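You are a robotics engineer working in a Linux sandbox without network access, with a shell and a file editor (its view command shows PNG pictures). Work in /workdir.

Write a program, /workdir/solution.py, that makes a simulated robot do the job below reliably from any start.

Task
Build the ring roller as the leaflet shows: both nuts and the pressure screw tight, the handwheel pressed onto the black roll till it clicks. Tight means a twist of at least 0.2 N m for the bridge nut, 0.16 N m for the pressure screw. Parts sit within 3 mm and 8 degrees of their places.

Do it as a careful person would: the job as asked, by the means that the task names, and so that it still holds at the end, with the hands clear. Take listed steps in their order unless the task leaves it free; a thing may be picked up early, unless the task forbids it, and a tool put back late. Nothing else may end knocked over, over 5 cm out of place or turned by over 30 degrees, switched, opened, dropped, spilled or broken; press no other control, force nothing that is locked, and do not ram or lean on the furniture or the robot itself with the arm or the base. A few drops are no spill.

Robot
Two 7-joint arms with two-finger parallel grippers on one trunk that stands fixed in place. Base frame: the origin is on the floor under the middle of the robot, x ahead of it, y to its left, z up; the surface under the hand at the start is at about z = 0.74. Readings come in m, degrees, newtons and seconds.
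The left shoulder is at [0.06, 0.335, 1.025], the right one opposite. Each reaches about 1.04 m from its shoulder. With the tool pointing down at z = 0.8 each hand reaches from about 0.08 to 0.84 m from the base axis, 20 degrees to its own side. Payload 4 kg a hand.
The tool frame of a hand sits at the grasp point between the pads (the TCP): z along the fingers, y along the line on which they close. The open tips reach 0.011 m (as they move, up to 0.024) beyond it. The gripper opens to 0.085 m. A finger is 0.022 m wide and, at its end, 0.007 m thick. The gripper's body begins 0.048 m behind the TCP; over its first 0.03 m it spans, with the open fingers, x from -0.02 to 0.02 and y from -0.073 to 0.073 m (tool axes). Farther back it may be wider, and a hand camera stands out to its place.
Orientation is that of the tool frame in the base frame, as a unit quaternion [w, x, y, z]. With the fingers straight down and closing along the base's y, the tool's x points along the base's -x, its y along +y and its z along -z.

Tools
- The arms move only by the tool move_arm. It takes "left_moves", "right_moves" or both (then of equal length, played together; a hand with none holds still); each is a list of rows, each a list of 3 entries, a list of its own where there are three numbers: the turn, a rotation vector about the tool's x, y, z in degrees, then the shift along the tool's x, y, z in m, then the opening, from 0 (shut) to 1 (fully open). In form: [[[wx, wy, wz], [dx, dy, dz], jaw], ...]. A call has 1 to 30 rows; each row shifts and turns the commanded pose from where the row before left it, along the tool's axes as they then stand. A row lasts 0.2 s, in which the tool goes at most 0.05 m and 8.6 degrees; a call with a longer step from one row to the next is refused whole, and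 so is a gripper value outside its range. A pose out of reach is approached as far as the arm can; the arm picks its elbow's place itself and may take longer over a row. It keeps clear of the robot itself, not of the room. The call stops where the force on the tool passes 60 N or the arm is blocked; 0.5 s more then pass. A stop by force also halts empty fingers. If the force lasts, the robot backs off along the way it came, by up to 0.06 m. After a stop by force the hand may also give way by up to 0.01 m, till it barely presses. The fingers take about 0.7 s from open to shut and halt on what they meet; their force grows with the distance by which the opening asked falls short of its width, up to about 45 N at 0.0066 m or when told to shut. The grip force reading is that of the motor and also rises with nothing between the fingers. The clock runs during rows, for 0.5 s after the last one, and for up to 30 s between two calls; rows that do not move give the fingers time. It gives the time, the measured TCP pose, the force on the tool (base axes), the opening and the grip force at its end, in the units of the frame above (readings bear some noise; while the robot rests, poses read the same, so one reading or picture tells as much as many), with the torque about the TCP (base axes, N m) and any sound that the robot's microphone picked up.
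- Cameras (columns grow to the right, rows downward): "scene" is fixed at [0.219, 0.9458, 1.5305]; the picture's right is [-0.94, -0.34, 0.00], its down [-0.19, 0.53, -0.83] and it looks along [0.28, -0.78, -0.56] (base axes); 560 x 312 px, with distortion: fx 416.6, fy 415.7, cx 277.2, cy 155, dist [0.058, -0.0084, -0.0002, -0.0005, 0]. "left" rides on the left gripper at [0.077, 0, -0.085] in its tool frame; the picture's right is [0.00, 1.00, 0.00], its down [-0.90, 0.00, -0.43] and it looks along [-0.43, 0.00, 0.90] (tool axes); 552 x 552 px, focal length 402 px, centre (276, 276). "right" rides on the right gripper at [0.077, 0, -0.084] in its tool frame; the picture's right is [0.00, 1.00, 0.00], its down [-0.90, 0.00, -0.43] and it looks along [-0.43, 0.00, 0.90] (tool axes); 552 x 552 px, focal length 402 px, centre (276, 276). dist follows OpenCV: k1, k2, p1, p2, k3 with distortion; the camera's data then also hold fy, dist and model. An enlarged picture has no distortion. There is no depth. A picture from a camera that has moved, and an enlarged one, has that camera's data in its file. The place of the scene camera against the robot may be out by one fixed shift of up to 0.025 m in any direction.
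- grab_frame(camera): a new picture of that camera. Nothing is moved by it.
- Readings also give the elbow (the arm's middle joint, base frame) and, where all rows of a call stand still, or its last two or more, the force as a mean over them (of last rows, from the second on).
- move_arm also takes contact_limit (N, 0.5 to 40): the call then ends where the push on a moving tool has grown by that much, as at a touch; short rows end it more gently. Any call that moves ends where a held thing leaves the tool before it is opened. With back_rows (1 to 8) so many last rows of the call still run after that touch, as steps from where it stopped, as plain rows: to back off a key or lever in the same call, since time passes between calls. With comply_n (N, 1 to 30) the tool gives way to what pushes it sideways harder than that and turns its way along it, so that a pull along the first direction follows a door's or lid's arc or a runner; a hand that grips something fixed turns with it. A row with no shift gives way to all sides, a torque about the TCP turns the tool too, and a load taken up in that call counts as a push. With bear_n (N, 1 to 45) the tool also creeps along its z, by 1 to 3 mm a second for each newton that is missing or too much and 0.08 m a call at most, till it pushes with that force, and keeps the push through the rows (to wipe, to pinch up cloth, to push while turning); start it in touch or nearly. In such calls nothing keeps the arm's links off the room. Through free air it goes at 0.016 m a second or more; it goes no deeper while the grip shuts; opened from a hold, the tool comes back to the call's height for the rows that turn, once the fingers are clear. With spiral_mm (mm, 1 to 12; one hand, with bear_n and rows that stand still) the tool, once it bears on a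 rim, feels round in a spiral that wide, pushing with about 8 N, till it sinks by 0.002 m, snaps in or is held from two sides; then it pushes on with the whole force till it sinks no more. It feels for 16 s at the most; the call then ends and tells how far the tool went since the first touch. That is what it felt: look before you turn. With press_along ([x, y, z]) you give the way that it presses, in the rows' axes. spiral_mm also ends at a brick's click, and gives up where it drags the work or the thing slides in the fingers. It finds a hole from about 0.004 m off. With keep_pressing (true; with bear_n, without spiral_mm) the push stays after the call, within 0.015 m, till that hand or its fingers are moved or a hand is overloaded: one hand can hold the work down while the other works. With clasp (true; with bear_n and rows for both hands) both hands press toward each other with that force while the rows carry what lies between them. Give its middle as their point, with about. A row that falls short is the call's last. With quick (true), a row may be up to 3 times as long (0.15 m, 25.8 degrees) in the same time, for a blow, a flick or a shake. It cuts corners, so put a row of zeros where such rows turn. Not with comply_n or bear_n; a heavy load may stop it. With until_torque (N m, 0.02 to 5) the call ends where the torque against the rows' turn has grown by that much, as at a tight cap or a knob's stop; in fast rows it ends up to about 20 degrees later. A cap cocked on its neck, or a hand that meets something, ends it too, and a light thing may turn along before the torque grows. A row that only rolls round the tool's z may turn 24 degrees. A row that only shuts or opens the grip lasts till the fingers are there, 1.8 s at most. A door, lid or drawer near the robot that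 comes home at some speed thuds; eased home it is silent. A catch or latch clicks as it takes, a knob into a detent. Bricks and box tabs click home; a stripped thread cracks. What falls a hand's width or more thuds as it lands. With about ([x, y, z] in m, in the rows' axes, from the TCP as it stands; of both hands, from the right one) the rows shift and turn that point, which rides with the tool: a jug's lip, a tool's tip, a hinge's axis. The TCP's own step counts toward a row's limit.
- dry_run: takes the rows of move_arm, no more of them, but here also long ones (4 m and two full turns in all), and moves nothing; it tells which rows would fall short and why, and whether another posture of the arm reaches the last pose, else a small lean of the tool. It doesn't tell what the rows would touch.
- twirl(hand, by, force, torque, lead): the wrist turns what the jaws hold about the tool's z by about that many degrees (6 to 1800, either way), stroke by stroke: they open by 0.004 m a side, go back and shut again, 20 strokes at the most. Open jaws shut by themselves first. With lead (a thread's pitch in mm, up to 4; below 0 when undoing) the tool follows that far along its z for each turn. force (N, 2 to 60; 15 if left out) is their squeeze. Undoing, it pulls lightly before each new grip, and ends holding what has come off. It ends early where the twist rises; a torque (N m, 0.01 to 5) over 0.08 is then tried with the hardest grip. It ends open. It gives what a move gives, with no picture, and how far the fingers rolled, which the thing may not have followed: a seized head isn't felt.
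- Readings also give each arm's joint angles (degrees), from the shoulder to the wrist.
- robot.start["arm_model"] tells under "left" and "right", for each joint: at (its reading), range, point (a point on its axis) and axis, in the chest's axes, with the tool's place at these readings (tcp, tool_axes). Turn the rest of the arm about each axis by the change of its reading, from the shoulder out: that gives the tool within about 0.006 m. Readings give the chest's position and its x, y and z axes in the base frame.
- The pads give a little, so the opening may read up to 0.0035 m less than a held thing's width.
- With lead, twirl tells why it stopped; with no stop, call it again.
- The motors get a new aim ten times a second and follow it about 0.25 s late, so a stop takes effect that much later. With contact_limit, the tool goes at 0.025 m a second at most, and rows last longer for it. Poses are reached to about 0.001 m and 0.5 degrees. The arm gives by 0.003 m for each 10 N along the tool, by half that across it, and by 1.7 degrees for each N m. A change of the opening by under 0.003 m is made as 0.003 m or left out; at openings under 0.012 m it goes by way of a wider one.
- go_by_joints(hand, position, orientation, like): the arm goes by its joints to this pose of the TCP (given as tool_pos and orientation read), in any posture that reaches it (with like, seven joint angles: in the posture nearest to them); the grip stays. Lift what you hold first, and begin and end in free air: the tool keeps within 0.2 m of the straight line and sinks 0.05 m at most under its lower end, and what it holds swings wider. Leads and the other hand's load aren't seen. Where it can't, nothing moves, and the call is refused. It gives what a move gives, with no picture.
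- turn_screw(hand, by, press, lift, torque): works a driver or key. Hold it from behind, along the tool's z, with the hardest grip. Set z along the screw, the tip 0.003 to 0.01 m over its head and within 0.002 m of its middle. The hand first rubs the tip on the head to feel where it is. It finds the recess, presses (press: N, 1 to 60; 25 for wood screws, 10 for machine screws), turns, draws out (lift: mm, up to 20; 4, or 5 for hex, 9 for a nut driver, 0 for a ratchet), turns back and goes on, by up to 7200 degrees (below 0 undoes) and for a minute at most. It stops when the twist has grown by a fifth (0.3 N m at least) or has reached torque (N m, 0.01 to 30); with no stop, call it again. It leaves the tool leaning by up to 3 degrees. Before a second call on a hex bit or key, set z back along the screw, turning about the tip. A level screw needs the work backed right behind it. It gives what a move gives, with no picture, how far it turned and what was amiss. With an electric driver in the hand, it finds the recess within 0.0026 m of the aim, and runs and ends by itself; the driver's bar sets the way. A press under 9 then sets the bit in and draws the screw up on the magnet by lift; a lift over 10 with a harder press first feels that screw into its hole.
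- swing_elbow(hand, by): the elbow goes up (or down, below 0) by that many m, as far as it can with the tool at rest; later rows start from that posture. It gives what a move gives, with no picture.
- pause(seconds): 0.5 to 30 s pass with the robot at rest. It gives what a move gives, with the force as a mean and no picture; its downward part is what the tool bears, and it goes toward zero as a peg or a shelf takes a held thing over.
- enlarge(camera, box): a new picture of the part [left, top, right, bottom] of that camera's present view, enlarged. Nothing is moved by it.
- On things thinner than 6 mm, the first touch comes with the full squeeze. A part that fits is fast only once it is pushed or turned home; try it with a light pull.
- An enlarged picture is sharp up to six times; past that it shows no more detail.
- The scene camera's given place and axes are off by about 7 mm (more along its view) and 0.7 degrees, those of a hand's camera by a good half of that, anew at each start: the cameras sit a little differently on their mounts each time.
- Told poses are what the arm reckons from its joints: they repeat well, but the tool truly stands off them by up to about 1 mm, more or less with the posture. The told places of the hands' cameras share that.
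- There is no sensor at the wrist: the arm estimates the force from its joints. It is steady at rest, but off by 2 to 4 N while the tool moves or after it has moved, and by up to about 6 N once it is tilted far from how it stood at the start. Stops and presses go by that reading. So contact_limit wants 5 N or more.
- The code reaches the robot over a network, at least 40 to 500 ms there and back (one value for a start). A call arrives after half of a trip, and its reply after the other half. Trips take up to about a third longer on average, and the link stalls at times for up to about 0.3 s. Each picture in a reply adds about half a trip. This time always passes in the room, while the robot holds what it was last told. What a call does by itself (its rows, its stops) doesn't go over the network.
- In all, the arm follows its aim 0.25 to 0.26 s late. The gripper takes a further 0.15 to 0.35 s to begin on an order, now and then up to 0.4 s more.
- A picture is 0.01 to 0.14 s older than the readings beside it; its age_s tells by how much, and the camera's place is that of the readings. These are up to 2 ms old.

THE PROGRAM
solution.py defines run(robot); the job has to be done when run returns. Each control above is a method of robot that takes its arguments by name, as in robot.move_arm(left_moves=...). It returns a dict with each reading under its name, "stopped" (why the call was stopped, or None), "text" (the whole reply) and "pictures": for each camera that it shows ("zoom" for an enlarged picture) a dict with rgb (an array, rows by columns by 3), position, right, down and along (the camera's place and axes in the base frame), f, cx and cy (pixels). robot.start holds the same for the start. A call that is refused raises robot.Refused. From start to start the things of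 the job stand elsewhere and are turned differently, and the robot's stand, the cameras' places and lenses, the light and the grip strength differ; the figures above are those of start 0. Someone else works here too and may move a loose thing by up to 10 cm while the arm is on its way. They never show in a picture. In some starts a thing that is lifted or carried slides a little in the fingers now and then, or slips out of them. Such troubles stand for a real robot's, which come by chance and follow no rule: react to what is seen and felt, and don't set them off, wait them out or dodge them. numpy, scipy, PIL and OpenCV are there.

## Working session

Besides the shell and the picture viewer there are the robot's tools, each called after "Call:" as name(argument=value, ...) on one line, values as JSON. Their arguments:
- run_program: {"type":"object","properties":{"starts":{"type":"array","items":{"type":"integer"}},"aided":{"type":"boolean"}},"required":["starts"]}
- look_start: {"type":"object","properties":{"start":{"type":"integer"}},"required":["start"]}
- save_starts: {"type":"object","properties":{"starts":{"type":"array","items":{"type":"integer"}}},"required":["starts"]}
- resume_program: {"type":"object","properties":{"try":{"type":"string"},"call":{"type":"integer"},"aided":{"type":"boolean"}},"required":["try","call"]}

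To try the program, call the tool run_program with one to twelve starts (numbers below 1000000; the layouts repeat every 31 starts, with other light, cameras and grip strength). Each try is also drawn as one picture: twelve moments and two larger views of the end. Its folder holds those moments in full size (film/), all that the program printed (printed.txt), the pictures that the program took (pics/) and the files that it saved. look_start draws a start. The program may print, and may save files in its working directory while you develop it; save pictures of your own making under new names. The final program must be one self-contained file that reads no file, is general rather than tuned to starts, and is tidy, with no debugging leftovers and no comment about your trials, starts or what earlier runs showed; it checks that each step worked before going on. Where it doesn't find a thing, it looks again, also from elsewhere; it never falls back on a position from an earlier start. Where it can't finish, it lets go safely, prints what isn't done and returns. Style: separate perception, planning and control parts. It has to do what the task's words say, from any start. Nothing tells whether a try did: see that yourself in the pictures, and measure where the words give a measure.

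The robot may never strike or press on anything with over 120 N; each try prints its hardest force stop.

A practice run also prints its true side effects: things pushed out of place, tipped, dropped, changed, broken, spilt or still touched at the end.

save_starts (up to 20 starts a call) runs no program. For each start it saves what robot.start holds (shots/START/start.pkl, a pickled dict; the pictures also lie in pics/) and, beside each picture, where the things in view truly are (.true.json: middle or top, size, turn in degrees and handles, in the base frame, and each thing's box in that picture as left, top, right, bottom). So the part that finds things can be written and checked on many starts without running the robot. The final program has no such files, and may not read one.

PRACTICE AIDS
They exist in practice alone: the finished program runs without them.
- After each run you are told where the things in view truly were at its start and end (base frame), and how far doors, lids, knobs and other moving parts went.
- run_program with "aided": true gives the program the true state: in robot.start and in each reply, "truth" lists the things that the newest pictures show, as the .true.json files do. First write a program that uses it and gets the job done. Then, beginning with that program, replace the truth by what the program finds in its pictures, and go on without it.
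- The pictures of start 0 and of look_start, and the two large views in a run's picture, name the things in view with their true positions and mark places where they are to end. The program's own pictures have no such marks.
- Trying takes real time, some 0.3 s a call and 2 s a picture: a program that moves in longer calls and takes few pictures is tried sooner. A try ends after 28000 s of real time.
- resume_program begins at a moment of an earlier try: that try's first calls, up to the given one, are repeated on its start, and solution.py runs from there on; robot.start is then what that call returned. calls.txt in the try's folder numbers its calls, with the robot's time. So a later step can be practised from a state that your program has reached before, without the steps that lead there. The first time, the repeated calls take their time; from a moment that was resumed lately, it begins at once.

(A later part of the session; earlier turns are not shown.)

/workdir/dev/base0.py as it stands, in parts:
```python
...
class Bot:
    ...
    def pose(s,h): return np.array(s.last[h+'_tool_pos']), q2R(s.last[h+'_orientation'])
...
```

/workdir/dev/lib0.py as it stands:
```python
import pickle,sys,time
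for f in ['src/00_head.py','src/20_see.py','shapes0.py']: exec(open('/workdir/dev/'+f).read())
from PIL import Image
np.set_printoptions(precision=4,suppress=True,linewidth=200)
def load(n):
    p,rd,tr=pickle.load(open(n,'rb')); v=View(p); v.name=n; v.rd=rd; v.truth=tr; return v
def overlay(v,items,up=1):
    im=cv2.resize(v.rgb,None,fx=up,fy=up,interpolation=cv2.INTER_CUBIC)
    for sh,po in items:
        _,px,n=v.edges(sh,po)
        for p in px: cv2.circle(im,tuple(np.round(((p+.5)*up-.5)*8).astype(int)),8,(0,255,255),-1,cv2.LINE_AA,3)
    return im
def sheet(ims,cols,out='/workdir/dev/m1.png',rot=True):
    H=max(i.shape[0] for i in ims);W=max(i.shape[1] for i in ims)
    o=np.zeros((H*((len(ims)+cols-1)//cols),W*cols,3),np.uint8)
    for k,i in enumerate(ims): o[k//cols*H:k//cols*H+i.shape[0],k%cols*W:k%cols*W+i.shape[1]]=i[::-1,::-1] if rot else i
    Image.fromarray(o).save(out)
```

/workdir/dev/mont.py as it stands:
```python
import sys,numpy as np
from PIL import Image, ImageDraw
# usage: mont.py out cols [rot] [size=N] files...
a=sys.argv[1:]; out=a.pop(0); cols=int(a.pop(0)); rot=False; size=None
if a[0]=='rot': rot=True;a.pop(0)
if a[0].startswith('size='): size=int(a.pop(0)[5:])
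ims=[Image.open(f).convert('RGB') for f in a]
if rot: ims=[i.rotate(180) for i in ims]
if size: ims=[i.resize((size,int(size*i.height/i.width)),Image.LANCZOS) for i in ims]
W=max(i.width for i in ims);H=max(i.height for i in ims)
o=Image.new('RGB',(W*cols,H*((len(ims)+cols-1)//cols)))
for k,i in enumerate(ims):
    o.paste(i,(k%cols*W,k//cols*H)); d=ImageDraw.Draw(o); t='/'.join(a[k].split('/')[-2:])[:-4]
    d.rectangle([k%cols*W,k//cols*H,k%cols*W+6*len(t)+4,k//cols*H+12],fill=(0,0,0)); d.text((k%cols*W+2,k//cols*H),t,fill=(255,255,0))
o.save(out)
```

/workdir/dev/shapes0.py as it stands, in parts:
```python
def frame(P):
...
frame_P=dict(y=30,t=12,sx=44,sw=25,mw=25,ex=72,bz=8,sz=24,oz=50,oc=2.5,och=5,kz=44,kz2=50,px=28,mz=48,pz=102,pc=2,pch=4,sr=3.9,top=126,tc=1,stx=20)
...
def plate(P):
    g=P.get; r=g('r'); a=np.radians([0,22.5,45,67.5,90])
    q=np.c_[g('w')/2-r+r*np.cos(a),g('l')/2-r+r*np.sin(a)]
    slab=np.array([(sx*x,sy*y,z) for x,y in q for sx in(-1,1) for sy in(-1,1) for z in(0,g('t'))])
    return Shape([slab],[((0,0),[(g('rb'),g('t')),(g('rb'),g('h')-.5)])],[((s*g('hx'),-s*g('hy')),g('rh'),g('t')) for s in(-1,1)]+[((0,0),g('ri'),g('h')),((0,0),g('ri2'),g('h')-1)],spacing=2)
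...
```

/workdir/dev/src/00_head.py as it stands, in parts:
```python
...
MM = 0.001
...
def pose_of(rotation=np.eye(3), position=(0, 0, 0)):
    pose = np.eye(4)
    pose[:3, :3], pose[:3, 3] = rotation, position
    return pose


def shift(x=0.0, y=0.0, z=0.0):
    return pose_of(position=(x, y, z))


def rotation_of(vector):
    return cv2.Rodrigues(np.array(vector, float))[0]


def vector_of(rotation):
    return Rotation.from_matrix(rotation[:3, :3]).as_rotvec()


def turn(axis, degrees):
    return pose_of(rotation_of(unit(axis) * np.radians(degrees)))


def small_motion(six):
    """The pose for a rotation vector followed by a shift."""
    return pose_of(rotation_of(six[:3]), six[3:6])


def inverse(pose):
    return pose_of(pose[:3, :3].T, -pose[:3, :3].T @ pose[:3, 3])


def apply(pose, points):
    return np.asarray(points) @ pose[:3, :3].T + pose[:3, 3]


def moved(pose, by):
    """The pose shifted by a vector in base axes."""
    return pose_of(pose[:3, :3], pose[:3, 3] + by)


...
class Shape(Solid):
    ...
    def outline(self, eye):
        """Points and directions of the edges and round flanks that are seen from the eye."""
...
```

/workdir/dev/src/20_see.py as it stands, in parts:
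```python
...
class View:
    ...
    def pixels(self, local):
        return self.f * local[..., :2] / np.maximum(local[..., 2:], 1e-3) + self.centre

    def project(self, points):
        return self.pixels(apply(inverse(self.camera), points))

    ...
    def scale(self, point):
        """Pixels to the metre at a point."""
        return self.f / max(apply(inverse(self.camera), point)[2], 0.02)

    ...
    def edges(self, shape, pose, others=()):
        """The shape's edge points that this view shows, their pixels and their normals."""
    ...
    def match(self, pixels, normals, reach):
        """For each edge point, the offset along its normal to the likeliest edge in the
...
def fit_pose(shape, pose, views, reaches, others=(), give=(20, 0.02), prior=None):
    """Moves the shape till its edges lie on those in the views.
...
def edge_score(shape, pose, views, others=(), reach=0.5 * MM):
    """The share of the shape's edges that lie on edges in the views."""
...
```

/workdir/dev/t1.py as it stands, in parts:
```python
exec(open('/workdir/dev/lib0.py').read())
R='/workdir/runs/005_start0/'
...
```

View /workdir/dev/m1.png

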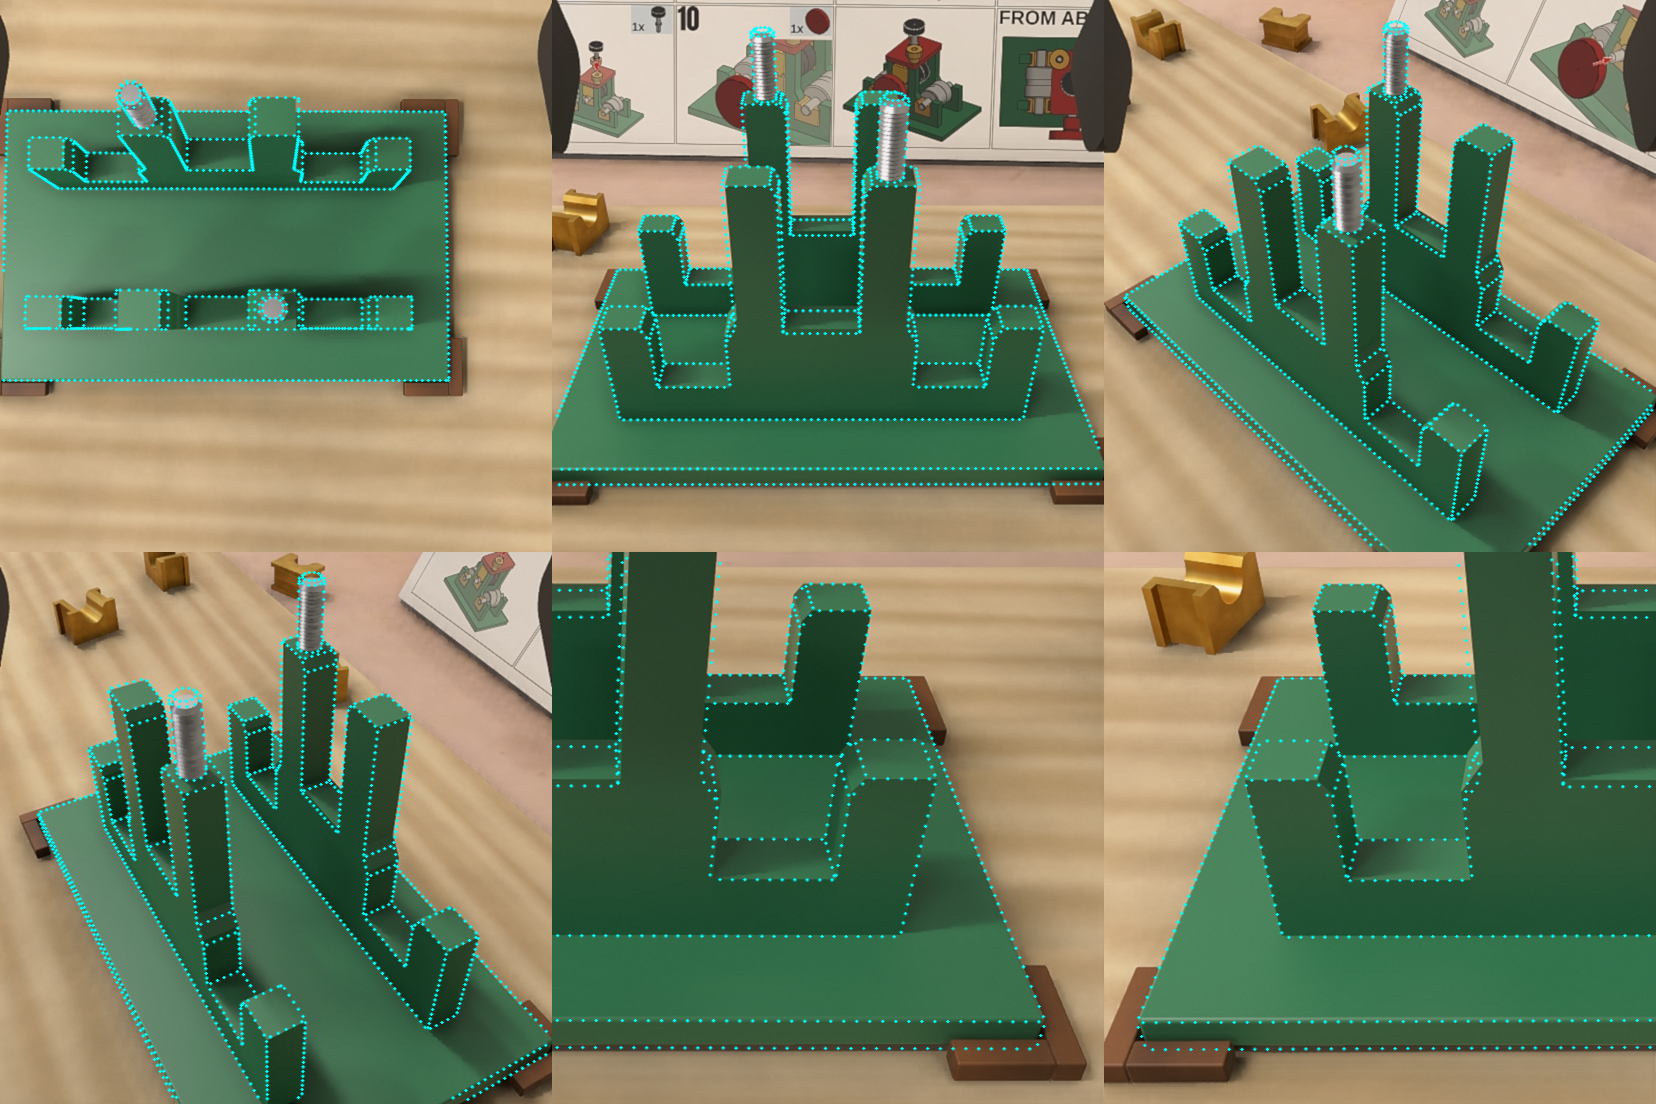

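```bash
cd /workdir; cat > dev/fitshape.py <<'E'
exec(open('/workdir/dev/lib0.py').read())
from scipy.spatial import cKDTree
def fit_shape(fn,P,views,poses,fixed=(),reaches=(3,2,1.5,1,0.7,0.5,0.4,0.4),shared=False,pg=(5,0.01)):
    P=dict(P); keys=[k for k in P if k not in fixed]; poses=list(poses); n=len(keys)
    for reach in reaches:
        sh=fn(P); alt=[fn({**P,k:P[k]+0.02}) for k in keys]
        A=[];b=[];W=[]
        for i,(v,po) in enumerate(zip(views,poses)):
            pts,px,nr=v.edges(sh,po); piv=apply(po,sh.middle); sc=v.scale(piv)
            off,cl=v.match(px,nr,max(reach*MM*sc,1.8))
            J=np.zeros((len(pts),n+6*len(views)))
            eye=apply(inverse(po),v.eye)
            p0,d0=sh.outline(eye); _,ix=cKDTree(p0).query(pts); d0=d0[ix]
            for k,s2 in enumerate(alt):
                p2,d2=s2.outline(eye); dist,ix=cKDTree(p2).query(pts)
                q=p2[ix]; dd=d2[ix]; q=q+dd*np.sum((pts-q)*dd,1)[:,None]
                col=np.sum((v.project(apply(po,q))-px)*nr,1)/sc/0.02/MM
                col[(np.linalg.norm(q-pts,axis=1)>0.06*MM)]=0
                J[:,k]=col*MM
            w=apply(po,pts); lo=apply(inverse(v.camera),w)
            sl=np.c_[nr,-np.sum(nr*lo[:,:2],1)/lo[:,2]]; sl=(sl*v.f/lo[:,2:])@v.camera[:3,:3].T/sc
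            j=0 if shared else i
            J[:,n+6*j:n+6*j+6]=np.c_[np.cross(w-piv,sl),sl]
            A.append(J);b.append(off/sc);W.append(cl)
        A=np.vstack(A);b=np.concatenate(b);W=np.concatenate(W);x=np.zeros(A.shape[1])
        reg=np.r_[np.ones(n)/2**2,np.tile(1/np.r_[np.radians(pg[0])*np.ones(3),np.ones(3)*pg[1]]**2,len(views))]
        for sp in(1,.6,.4,.3):
            w=W/(1+((b-A@x)/(sp*reach*MM))**2)**2/(reach*MM)**2
            H=(A.T*w)@A+np.diag(reg); x=np.linalg.solve(H,(A.T*w)@b)
        for k,kk in enumerate(keys): P[kk]+=x[k]
        for i in range(len(views)):
            j=0 if shared else i
            s=x[n+6*j:n+6*j+6]; piv=apply(poses[i],sh.middle)
            poses[i]=shift(*(piv+s[3:]))@pose_of(rotation_of(s[:3]))@shift(*-piv)@poses[i]
    sd=np.sqrt(np.diag(np.linalg.inv(H)))[:n]
    print(' '.join(f'{k}={P[k]:.2f}({s:.2f})' for k,s in zip(keys,sd)))
    sh=fn(P)
    print('  scores',[round(edge_score(sh,p,[v]),2) for v,p in zip(views,poses)])
    for p in poses: print('  ',p[:3,3],p[:3,2],np.degrees(np.arctan2(p[1,0],p[0,0])).round(2))
    return P,poses
def calib(shape,pose,views,cal=np.eye(4),reaches=(6,4,3,2,1,0.7)):
    for reach in reaches:
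        obs=[]
        for v in views:
            v.camera=v.told@cal; pts,px,nr=v.edges(shape,pose); sc=v.scale(pose[:3,3])
            off,cl=v.match(px,nr,max(reach*MM*sc,1.8)); obs.append((v,pts,px+off[:,None]*nr,nr,np.sqrt(cl)/sc/MM))
        def res(x):
            c=cal@small_motion(x[:6]);p=pose@small_motion(x[6:12])
            return np.concatenate([np.sum((v.pixels(apply(inverse(v.told@c@small_motion(x[12+6*i:18+6*i]))@p,pts))-q)*nr,1)*w for i,(v,pts,q,nr,w) in enumerate(obs)]+[x[12:]/np.tile([.001]*3+[.0004]*3,len(views))*0.3]+[x[:6]*20])
        x=least_squares(res,np.zeros(12+6*len(views)),loss='cauchy',f_scale=reach*.4,x_scale=0.001,max_nfev=8).x
        cal=cal@small_motion(x[:6]);pose=pose@small_motion(x[6:12])
    for v in views: v.camera=v.told@cal
    print('cal',np.degrees(vector_of(cal)),cal[:3,3]*1000,'pose',pose[:3,3],pose[:3,2],'slack',x[12:].reshape(-1,6)*1000)
    return cal,pose
E
cat > dev/t2.py <<'E'
exec(open('/workdir/dev/fitshape.py').read())
R='/workdir/runs/005_start0/'
vs=[load(R+n+'.pkl') for n in['fr_top','fr_front','fr_45','fr_90','fr_front_a','fr_front_b','fr_front_c']]
frame_P.update(mz=50,px=27,top=124)
sh=frame(frame_P)
F=shift(.6,-.157,.75)@turn(Z,-90)
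ps=[fit_pose(sh,F,[v],np.array([6,6,4,4,3,2,1.5])*MM,give=(1,.01))[0] for v in vs]
P,ps=fit_shape(frame,frame_P,vs,ps)
sheet([overlay(v,[(frame(P),p)]) for v,p in zip(vs,ps)][:6],3)
cal,F=calib(frame(P),F,vs[:4])
pickle.dump(cal,open('/workdir/dev/cal0_right.pkl','wb'))
def go(fn,P,names,pose,fixed,R=R,cal=np.eye(4),**k):
    vs=[load(R+n+'.pkl') for n in names]
    for v in vs: v.camera=v.told@cal
    sh=fn(P)
    ps=[]
    for v in vs:
        best=max((fit_pose(sh,moved(pose,v.camera[:3,:3]@[dx,dy,0]),[v],np.array([3,3,2,2,1.5,1])*MM,give=(1.5,.006)) for dx in(-.003,0,.003) for dy in(-.003,0,.003)),key=lambda r:r[1])
        ps.append(best[0])
    P,ps=fit_shape(fn,P,vs,ps,fixed,**k)
    return [overlay(v,[(fn(P),p)]) for v,p in zip(vs,ps)]
if __name__=='__main__':
    ims=go(block,block_P,['blk2_top','blk2_a','blk2_b'],shift(.531,.065,.75)@turn(Z,121),['l'],reaches=(1,1,.7,.5,.4,.3,.3))
    ims+=go(nut,nut_P,['nut_top','nut_a','nut_b'],shift(.526,.195,.75),['h'],reaches=(1,1,.7,.5,.4,.3,.3))
    ims+=go(plate,plate_P,['plate_top','plate_a','plate_b'],shift(.434,.167,.75)@turn(Z,93),['l'])
    ims+=go(yoke,yoke_P,['yoke_top','yoke_a','yoke_b'],shift(.406,.027,.76)@turn(Z,-112)@turn(X,9)@shift(0,0,-.014),['fw'])
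    sheet([cv2.resize(i,(420,420),interpolation=cv2.INTER_AREA) for i in ims],4,'/workdir/dev/m2.png')
E
python3 dev/t2.py
```

```text
y=30.05(0.02) t=11.87(0.04) sx=44.20(0.04) sw=24.94(0.06) mw=24.97(0.06) ex=72.22(0.05) bz=7.42(0.09) sz=23.30(0.11) oz=49.41(0.12) oc=1.91(0.08) och=2.94(0.18) kz=46.53(0.21) kz2=53.59(0.23) px=27.01(0.04) mz=49.36(0.12) pz=101.66(0.14) pc=1.97(0.07) pch=2.94(0.16) sr=3.96(0.04) top=123.89(0.15) tc=0.92(0.07) stx=20.05(0.05)
  scores [0.78, 0.7, 0.8, 0.76, 0.82, 0.83, 0.77]
   [ 0.6023 -0.1558  0.7493] [-0.0124 -0.0058  0.9999] -89.99
   [ 0.6041 -0.1563  0.7511] [-0.0109 -0.0014  0.9999] -89.79
   [ 0.6023 -0.1538  0.7505] [-0.0065 -0.0088  0.9999] -89.86
   [ 0.6013 -0.1529  0.7508] [-0.0043 -0.011   0.9999] -89.82
   [ 0.6035 -0.1561  0.7517] [-0.0112 -0.0024  0.9999] -89.78
   [ 0.6035 -0.1566  0.7517] [-0.0132  0.0005  0.9999] -89.83
   [ 0.6041 -0.1563  0.7513] [-0.0127 -0.0008  0.9999] -89.82
cal [ 0.6302 -0.3455  0.1861] [ 1.1079  1.7525 -3.5615] pose [ 0.6    -0.1568  0.7524] [-0.0003  0.0002  1.    ] slack [[ 0.3096 -0.1246  0.215  -0.0173 -0.038   0.0936]
 [-0.0943 -0.0621  0.1306  0.0689  0.0929 -0.0564]
 [-0.9499  0.2292 -0.5454  0.109  -0.053   0.0157]
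 [ 0.3128 -0.0313  0.0749 -0.1877  0.0021 -0.0495]]
w=19.02(0.10) r=6.35(0.07) cz=15.89(0.19) b=24.12(0.12) h=19.98(0.14) c=2.03(0.08) ch=2.55(0.09) gw=13.16(0.10)
  scores [0.9, 0.89, 0.89]
   [0.5288 0.0648 0.7413] [0.0047 0.0083 1.    ] 120.89
   [0.5368 0.0638 0.7428] [0.0072 0.0015 1.    ] 120.55
   [0.5343 0.06   0.7435] [ 0.0031 -0.0053  1.    ] 120.58
r0=8.14(0.11) z1=10.93(0.14) r1=13.53(0.09) c=1.06(0.13) r2=13.43(0.12) rh=4.93(0.06) rh2=4.00(2.00)
  scores [0.94, 0.8, 0.71]
   [0.5234 0.1951 0.7345] [ 0.0099 -0.0017  0.9999] -0.0
   [0.5363 0.1922 0.7412] [ 0.0169 -0.0016  0.9999] -0.0
   [0.5295 0.1854 0.7405] [ 0.0077 -0.0176  0.9998] 0.01
w=58.10(0.11) r=4.10(0.23) t=7.97(0.11) rb=9.43(0.08) h=16.21(0.15) hx=20.03(0.11) hy=30.04(0.10) rh=4.45(0.04) ri=6.28(0.08) ri2=5.20(2.00)
  scores [0.93, 0.9, 0.87]
   [0.4317 0.1676 0.7421] [0.0036 0.0043 1.    ] 93.22
   [0.4396 0.166  0.7429] [0.0042 0.0018 1.    ] 93.07
   [0.4368 0.1622 0.7431] [ 0.0023 -0.0077  1.    ] 93.03
w=24.23(0.10) l=79.96(0.33) h=27.12(0.23) zb=17.63(0.25) yl=23.77(0.14) zf=2.05(0.34) fy=37.37(0.18) fz=3.51(0.41) fx=6.51(0.20)
  scores [0.94, 0.92, 0.91]
   [0.4061 0.0259 0.7381] [-0.1697  0.0806  0.9822] -111.98
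   [0.4147 0.0239 0.7393] [-0.1375  0.0608  0.9886] -112.15
   [0.4108 0.019  0.7383] [-0.1419  0.0538  0.9884] -112.14
```

View /workdir/dev/m2.png

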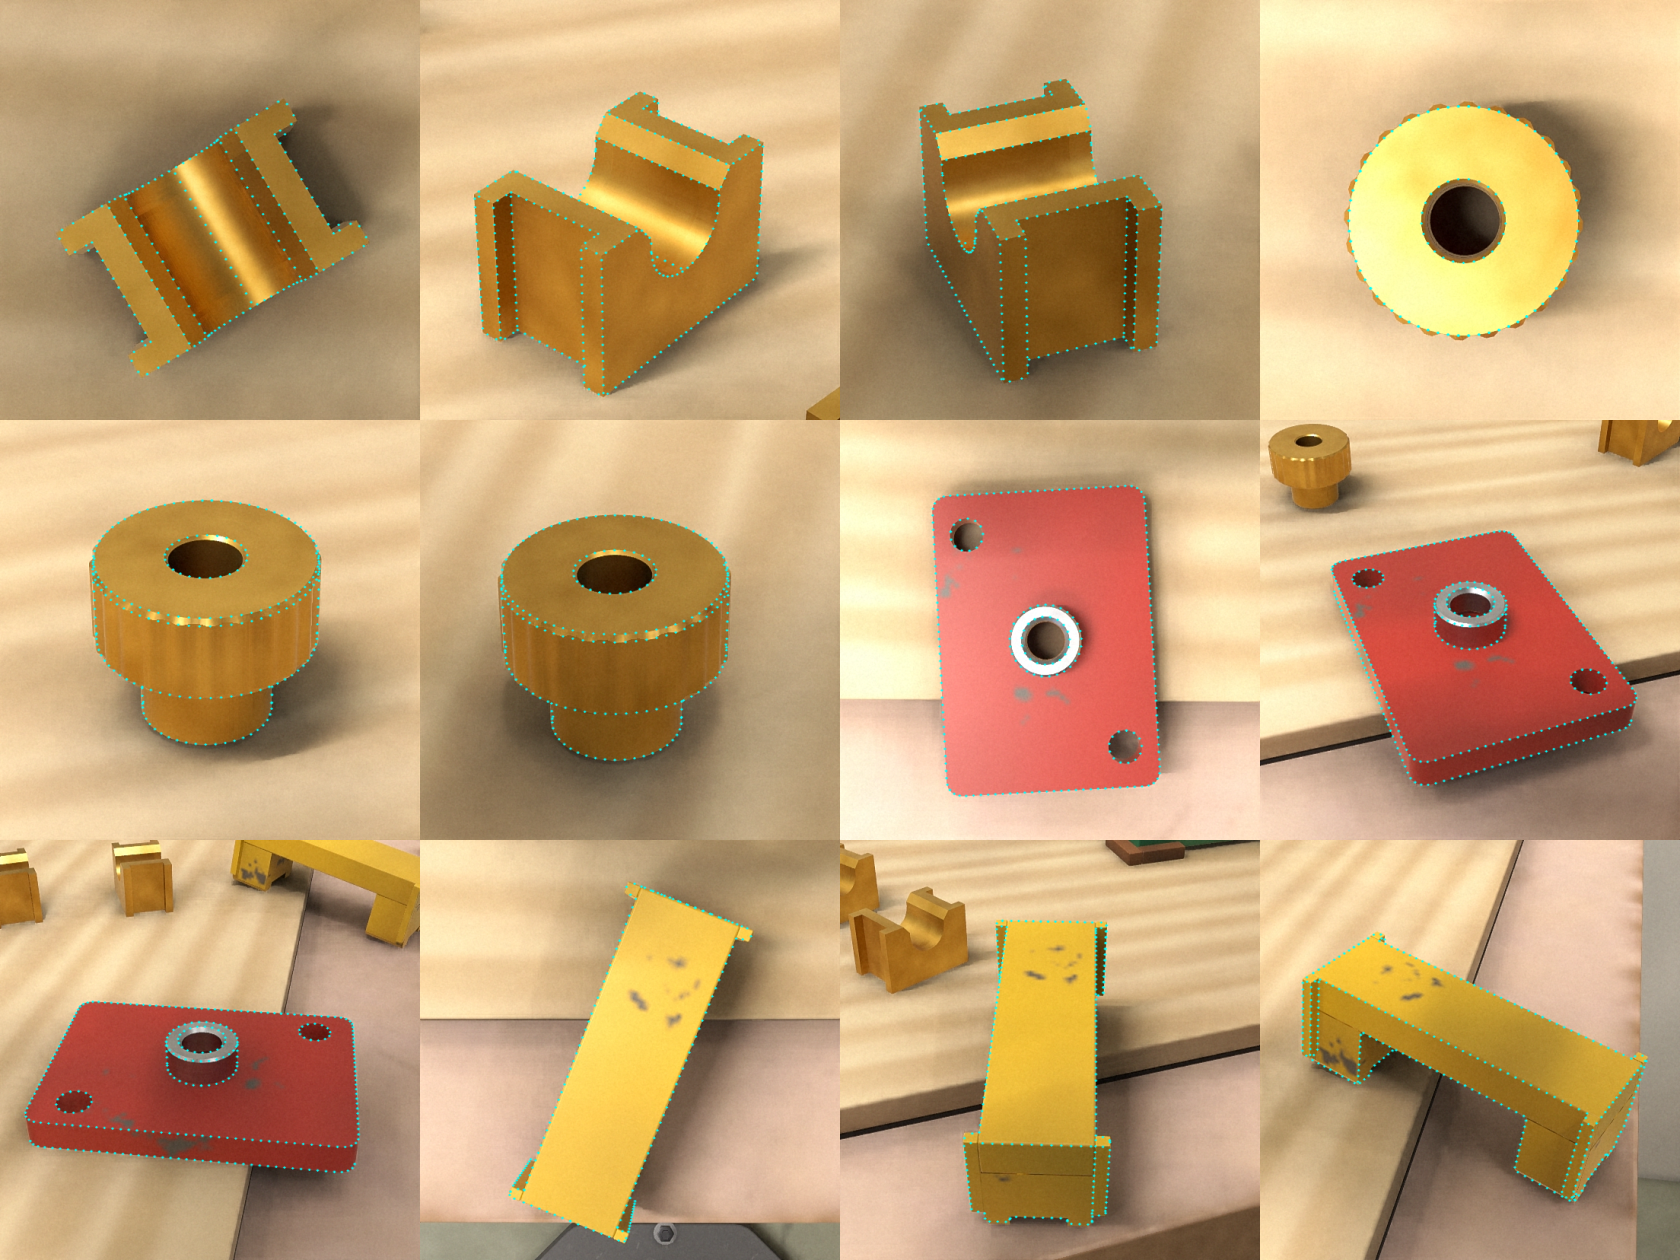

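```bash
cd /workdir; cat > dev/t3.py <<'E'
exec(open('/workdir/dev/fitshape.py').read())
R5='/workdir/runs/005_start0/';R6='/workdir/runs/006_start0/'
calR=pickle.load(open('/workdir/dev/cal0_right.pkl','rb'))
plate_P.update(t=8,rb=9.4,rh=4.45)
vs=[load(R5+n+'.pkl') for n in['plate_top','plate_a','plate_b']]
calL,p=calib(plate(plate_P),shift(.434,.167,.75)@turn(Z,93),vs,shift(0,0,-.008),reaches=(4,3,2,1,.7))
pickle.dump(calL,open('/workdir/dev/cal0_left.pkl','wb'))
def go(fn,P,names,pose,fixed,cal,**k):
    vs=[load(n+'.pkl') for n in names]
    for v in vs: v.camera=v.told@cal
    sh=fn(P)
    p=fit_pose(sh,pose,vs,np.array([3,3,2,2,1.5,1])*MM,give=(3,.006))[0]
    P,ps=fit_shape(fn,P,vs,[p]*len(vs),fixed,shared=True,reaches=(2,1.5,1,1,.8))
    P,ps=fit_shape(fn,P,vs,ps,fixed,pg=(.1,.00005),reaches=(.8,.6,.5,.4))
    return [overlay(v,[(fn(P),p)]) for v,p in zip(vs,ps)]
ims=[]
go(nut,nut_P,[R5+n for n in['nut_top','nut_a','nut_b']],shift(.526,.195,.75),['h'],calL)
yoke_P.update(zb=18,zf=2)
go(yoke,yoke_P,[R5+n for n in['yoke_top','yoke_a','yoke_b']],shift(.406,.027,.76)@turn(Z,-112)@turn(X,9)@shift(0,0,-.014),['zf'],calL)
ims+=go(drive,drive_P,[R6+n for n in['drv_a','drv_b','drv_c']],shift(.659,-.512,.774)@turn(Y,-90),[],calR)
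ims+=go(idler,idler_P,[R5+'idl_top',R6+'idl_c'],shift(.659,-.352,.774)@turn(Y,-90),[],calR)
ims+=go(screw,screw_P,[R6+n for n in['scr_a','scr_b']],shift(.729,-.5,.758)@turn(Z,-3)@turn(Y,92)@shift(0,0,-.0285),['h'],calR)
ims+=go(wheel,wheel_P,[R5+'whl_top',R5+'whl_front',R6+'whl_side',R6+'whl_back'],shift(.51,-.527,.779)@turn(Y,90)@shift(0,0,-.015),[],calR)
ims+=go(stand,stand_P,[R5+'stand'],shift(.504,-.351,.75),['w'],calR)
sheet([cv2.resize(i,(420,420),interpolation=cv2.INTER_AREA) for i in ims],4,'/workdir/dev/m2.png')
E
python3 dev/t3.py | grep -v "^   \[.*\]$" | uniq
```

```text
cal [-0.4447  0.084   0.2777] [-1.1802  1.7006 -8.3462] pose [0.4351 0.1668 0.7507] [-0.0035  0.0005  1.    ] slack [[-0.0964 -0.0108  0.0835  0.0268  0.0758 -0.1636]
 [ 0.1741  0.0286  0.0528  0.0591 -0.2918  0.1492]
 [-0.074  -0.0184 -0.1366 -0.0891  0.1194  0.0086]]
r0=7.71(0.21) z1=11.67(0.27) r1=13.18(0.09) c=0.18(0.22) r2=13.07(0.11) rh=4.28(0.16) rh2=4.00(2.00)
  scores [0.75, 0.76, 0.68]
   [0.5274 0.1946 0.7511] [-0.0206 -0.0034  0.9998] -0.0
r0=7.76(0.11) z1=11.73(0.17) r1=13.22(0.07) c=0.05(0.09) r2=13.09(0.06) rh=4.29(0.10) rh2=4.00(2.00)
  scores [0.74, 0.8, 0.69]
   [0.5274 0.1946 0.7511] [-0.0208 -0.0038  0.9998] -0.0
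   [0.5275 0.1946 0.7512] [-0.0209 -0.0032  0.9998] -0.0
   [0.5274 0.1947 0.7511] [-0.0208 -0.0037  0.9998] -0.0
w=24.13(0.14) l=79.21(0.19) h=26.82(0.30) zb=17.50(0.36) yl=23.54(0.20) fw=29.83(0.19) fy=36.97(0.18) fz=3.89(0.86) fx=6.49(0.36)
  scores [0.88, 0.75, 0.89]
   [0.4088 0.0253 0.7471] [-0.146   0.0619  0.9873] -112.26
w=24.11(0.07) l=79.23(0.11) h=26.78(0.09) zb=17.45(0.16) yl=23.55(0.10) fw=29.79(0.10) fy=36.99(0.12) fz=4.03(0.51) fx=6.47(0.22)
  scores [0.92, 0.76, 0.9]
   [0.4088 0.0253 0.7471] [-0.1454  0.0632  0.9874] -112.25
   [0.4088 0.0252 0.7471] [-0.1463  0.061   0.9874] -112.25
   [0.4088 0.0253 0.7471] [-0.1469  0.0611  0.9873] -112.27
R=18.96(0.07) b=20.12(0.10) c=1.47(0.11) g=4.00(0.13) r=6.09(0.09) rg=17.80(0.26) e=41.36(0.43) s=44.20(0.39) r2=5.05(0.11) e2=60.27(0.27) c2=1.95(0.41) c3=2.08(0.27)
  scores [0.7, 0.77, 0.6]
   [ 0.6581 -0.5126  0.7738] [-1.      0.0035  0.0005] -0.37
R=18.97(0.04) b=20.11(0.05) c=1.50(0.05) g=3.99(0.06) r=6.09(0.05) rg=17.50(0.18) e=41.30(0.21) s=44.25(0.19) r2=5.04(0.07) e2=60.32(0.11) c2=1.96(0.18) c3=2.06(0.14)
  scores [0.74, 0.77, 0.64]
   [ 0.6582 -0.5127  0.7738] [-1.      0.0034  0.0012] -0.27
   [ 0.6581 -0.5126  0.7738] [-1.      0.0039  0.0004] -0.41
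   [ 0.658  -0.5125  0.7737] [-1.      0.0037 -0.0004] 179.99
R=19.10(0.13) b=20.14(0.14) c=1.50(0.20) g=3.95(0.11) r=6.04(0.14) rg=17.04(0.32) e=41.21(0.25)
  scores [0.75, 0.71]
   [ 0.659  -0.3525  0.7737] [-1.      0.0019 -0.0028] 179.79
R=19.11(0.06) b=20.14(0.08) c=1.51(0.11) g=3.97(0.06) r=6.05(0.08) rg=17.05(0.18) e=41.19(0.13)
  scores [0.76, 0.71]
   [ 0.659  -0.3525  0.7737] [-1.      0.0019 -0.0028] 179.79
   [ 0.659  -0.3525  0.7737] [-1.      0.002  -0.0025] 179.78
rt=4.99(0.14) z1=18.63(0.31) rc=8.07(0.19) z2=22.62(0.31) rs=5.11(0.12) z3=45.02(0.20) rk=16.48(0.10)
  scores [0.7, 0.68]
   [ 0.6998 -0.4983  0.7584] [ 0.9981 -0.058  -0.0227] 176.92
rt=4.99(0.08) z1=18.52(0.15) rc=8.12(0.10) z2=22.55(0.14) rs=5.12(0.06) z3=45.01(0.07) rk=16.46(0.04)
  scores [0.7, 0.67]
   [ 0.6998 -0.4983  0.7584] [ 0.998  -0.0582 -0.0227] 176.92
   [ 0.6999 -0.4983  0.7585] [ 0.9981 -0.0578 -0.0232] 176.92
R=28.92(0.11) t=12.09(0.12) r=10.90(0.13) h=30.04(0.17) rb=6.33(0.42)
  scores [0.86, 0.63, 0.87, 0.63]
   [ 0.4951 -0.5273  0.7783] [ 1.     -0.003   0.0021] -0.05
R=28.95(0.06) t=12.08(0.05) r=10.86(0.09) h=30.06(0.08) rb=6.31(0.27)
  scores [0.86, 0.64, 0.87, 0.65]
   [ 0.4951 -0.5272  0.7783] [ 1.     -0.0035  0.0032] -0.1
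   [ 0.4951 -0.5273  0.7783] [ 1.     -0.0023  0.0024] -0.07
   [ 0.4952 -0.5273  0.7784] [ 1.     -0.0031  0.0007] 0.18
   [ 0.4951 -0.5272  0.7783] [ 1.     -0.0025  0.0023] -0.06
h=25.97(0.97) r=5.51(0.20)
  scores [0.95]
   [ 0.5037 -0.3514  0.7505] [-0.0017  0.0003  1.    ] -0.21
h=25.97(0.16) r=5.51(0.12)
  scores [0.95]
   [ 0.5037 -0.3514  0.7505] [-0.0017  0.0003  1.    ] -0.22
```

View /workdir/dev/m2.png

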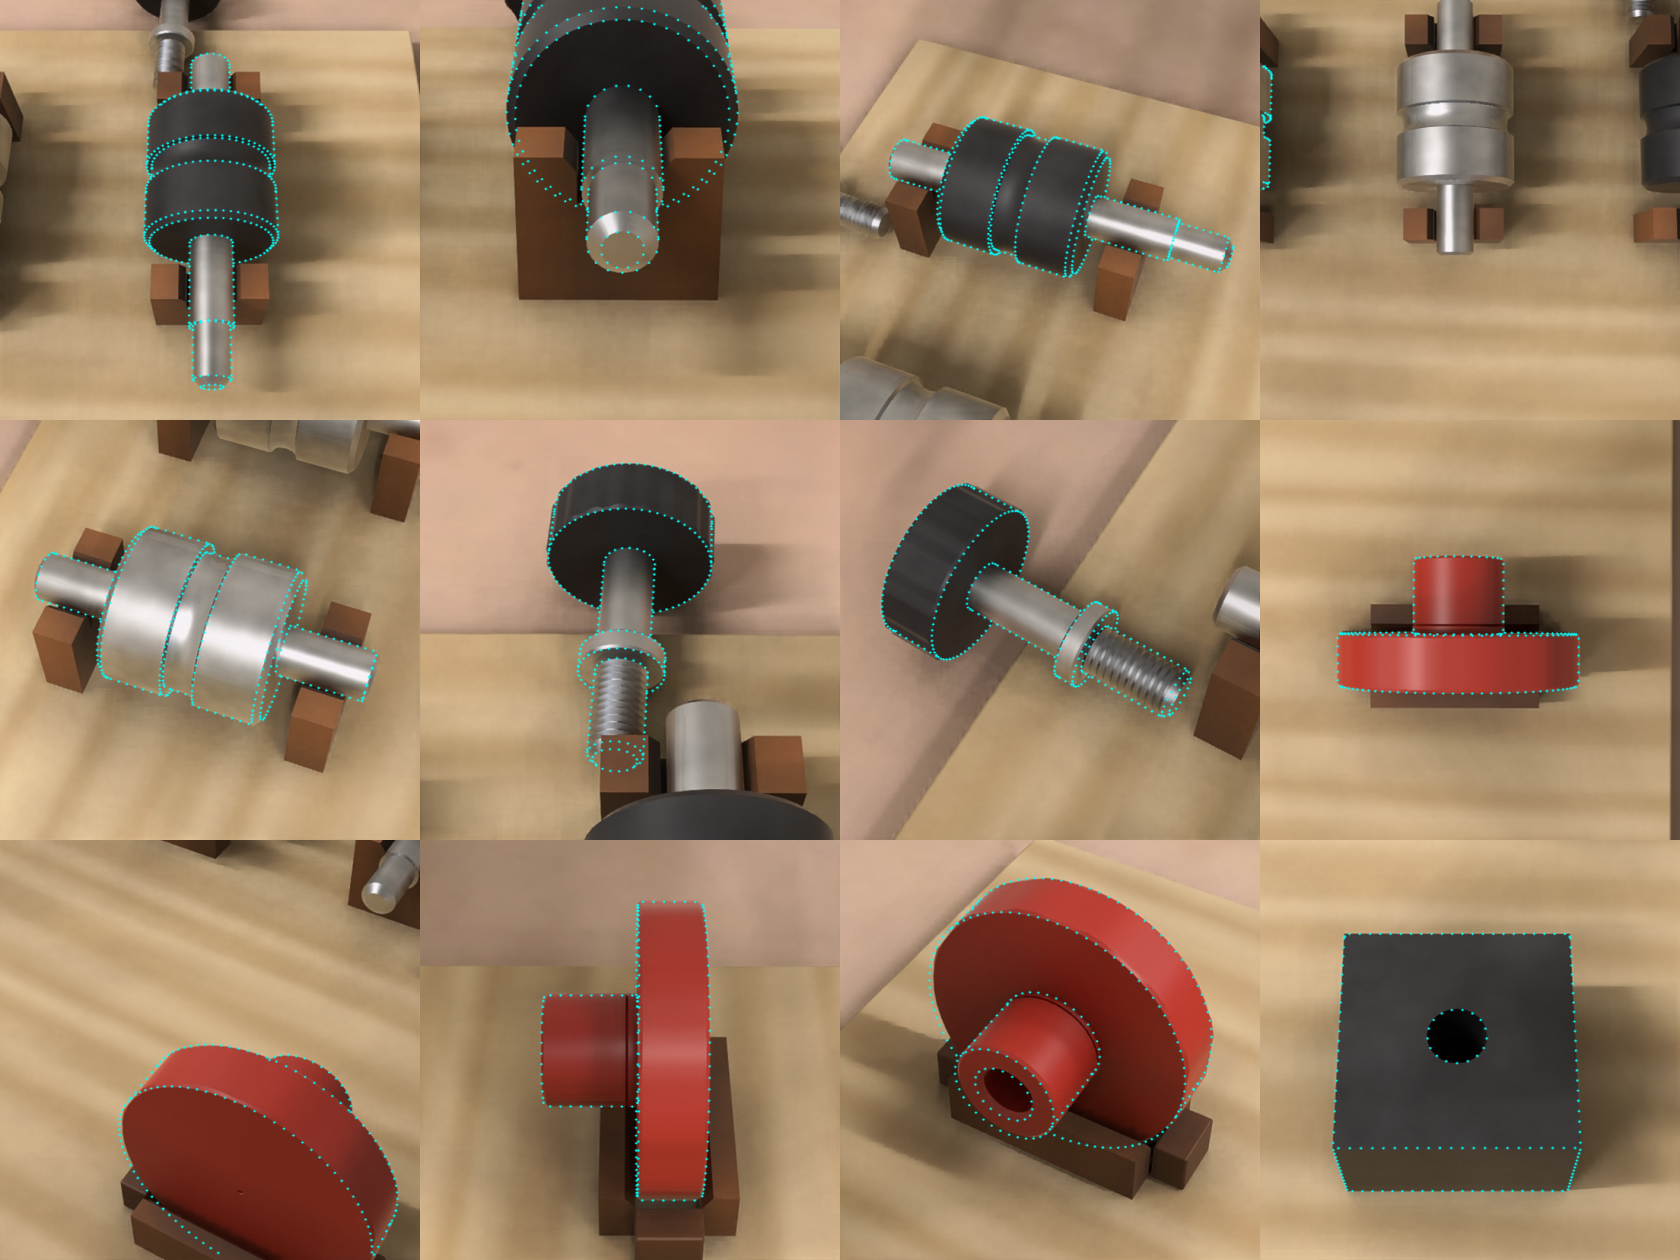

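```bash
cd /workdir
python3 dev/mont.py dev/m1.png 3 $(for s in 14 20 23 25 28 18 19 27 13 16 22 26; do echo shots/$s/pics/000_scene.png; done)
```

```text
(no output)
```

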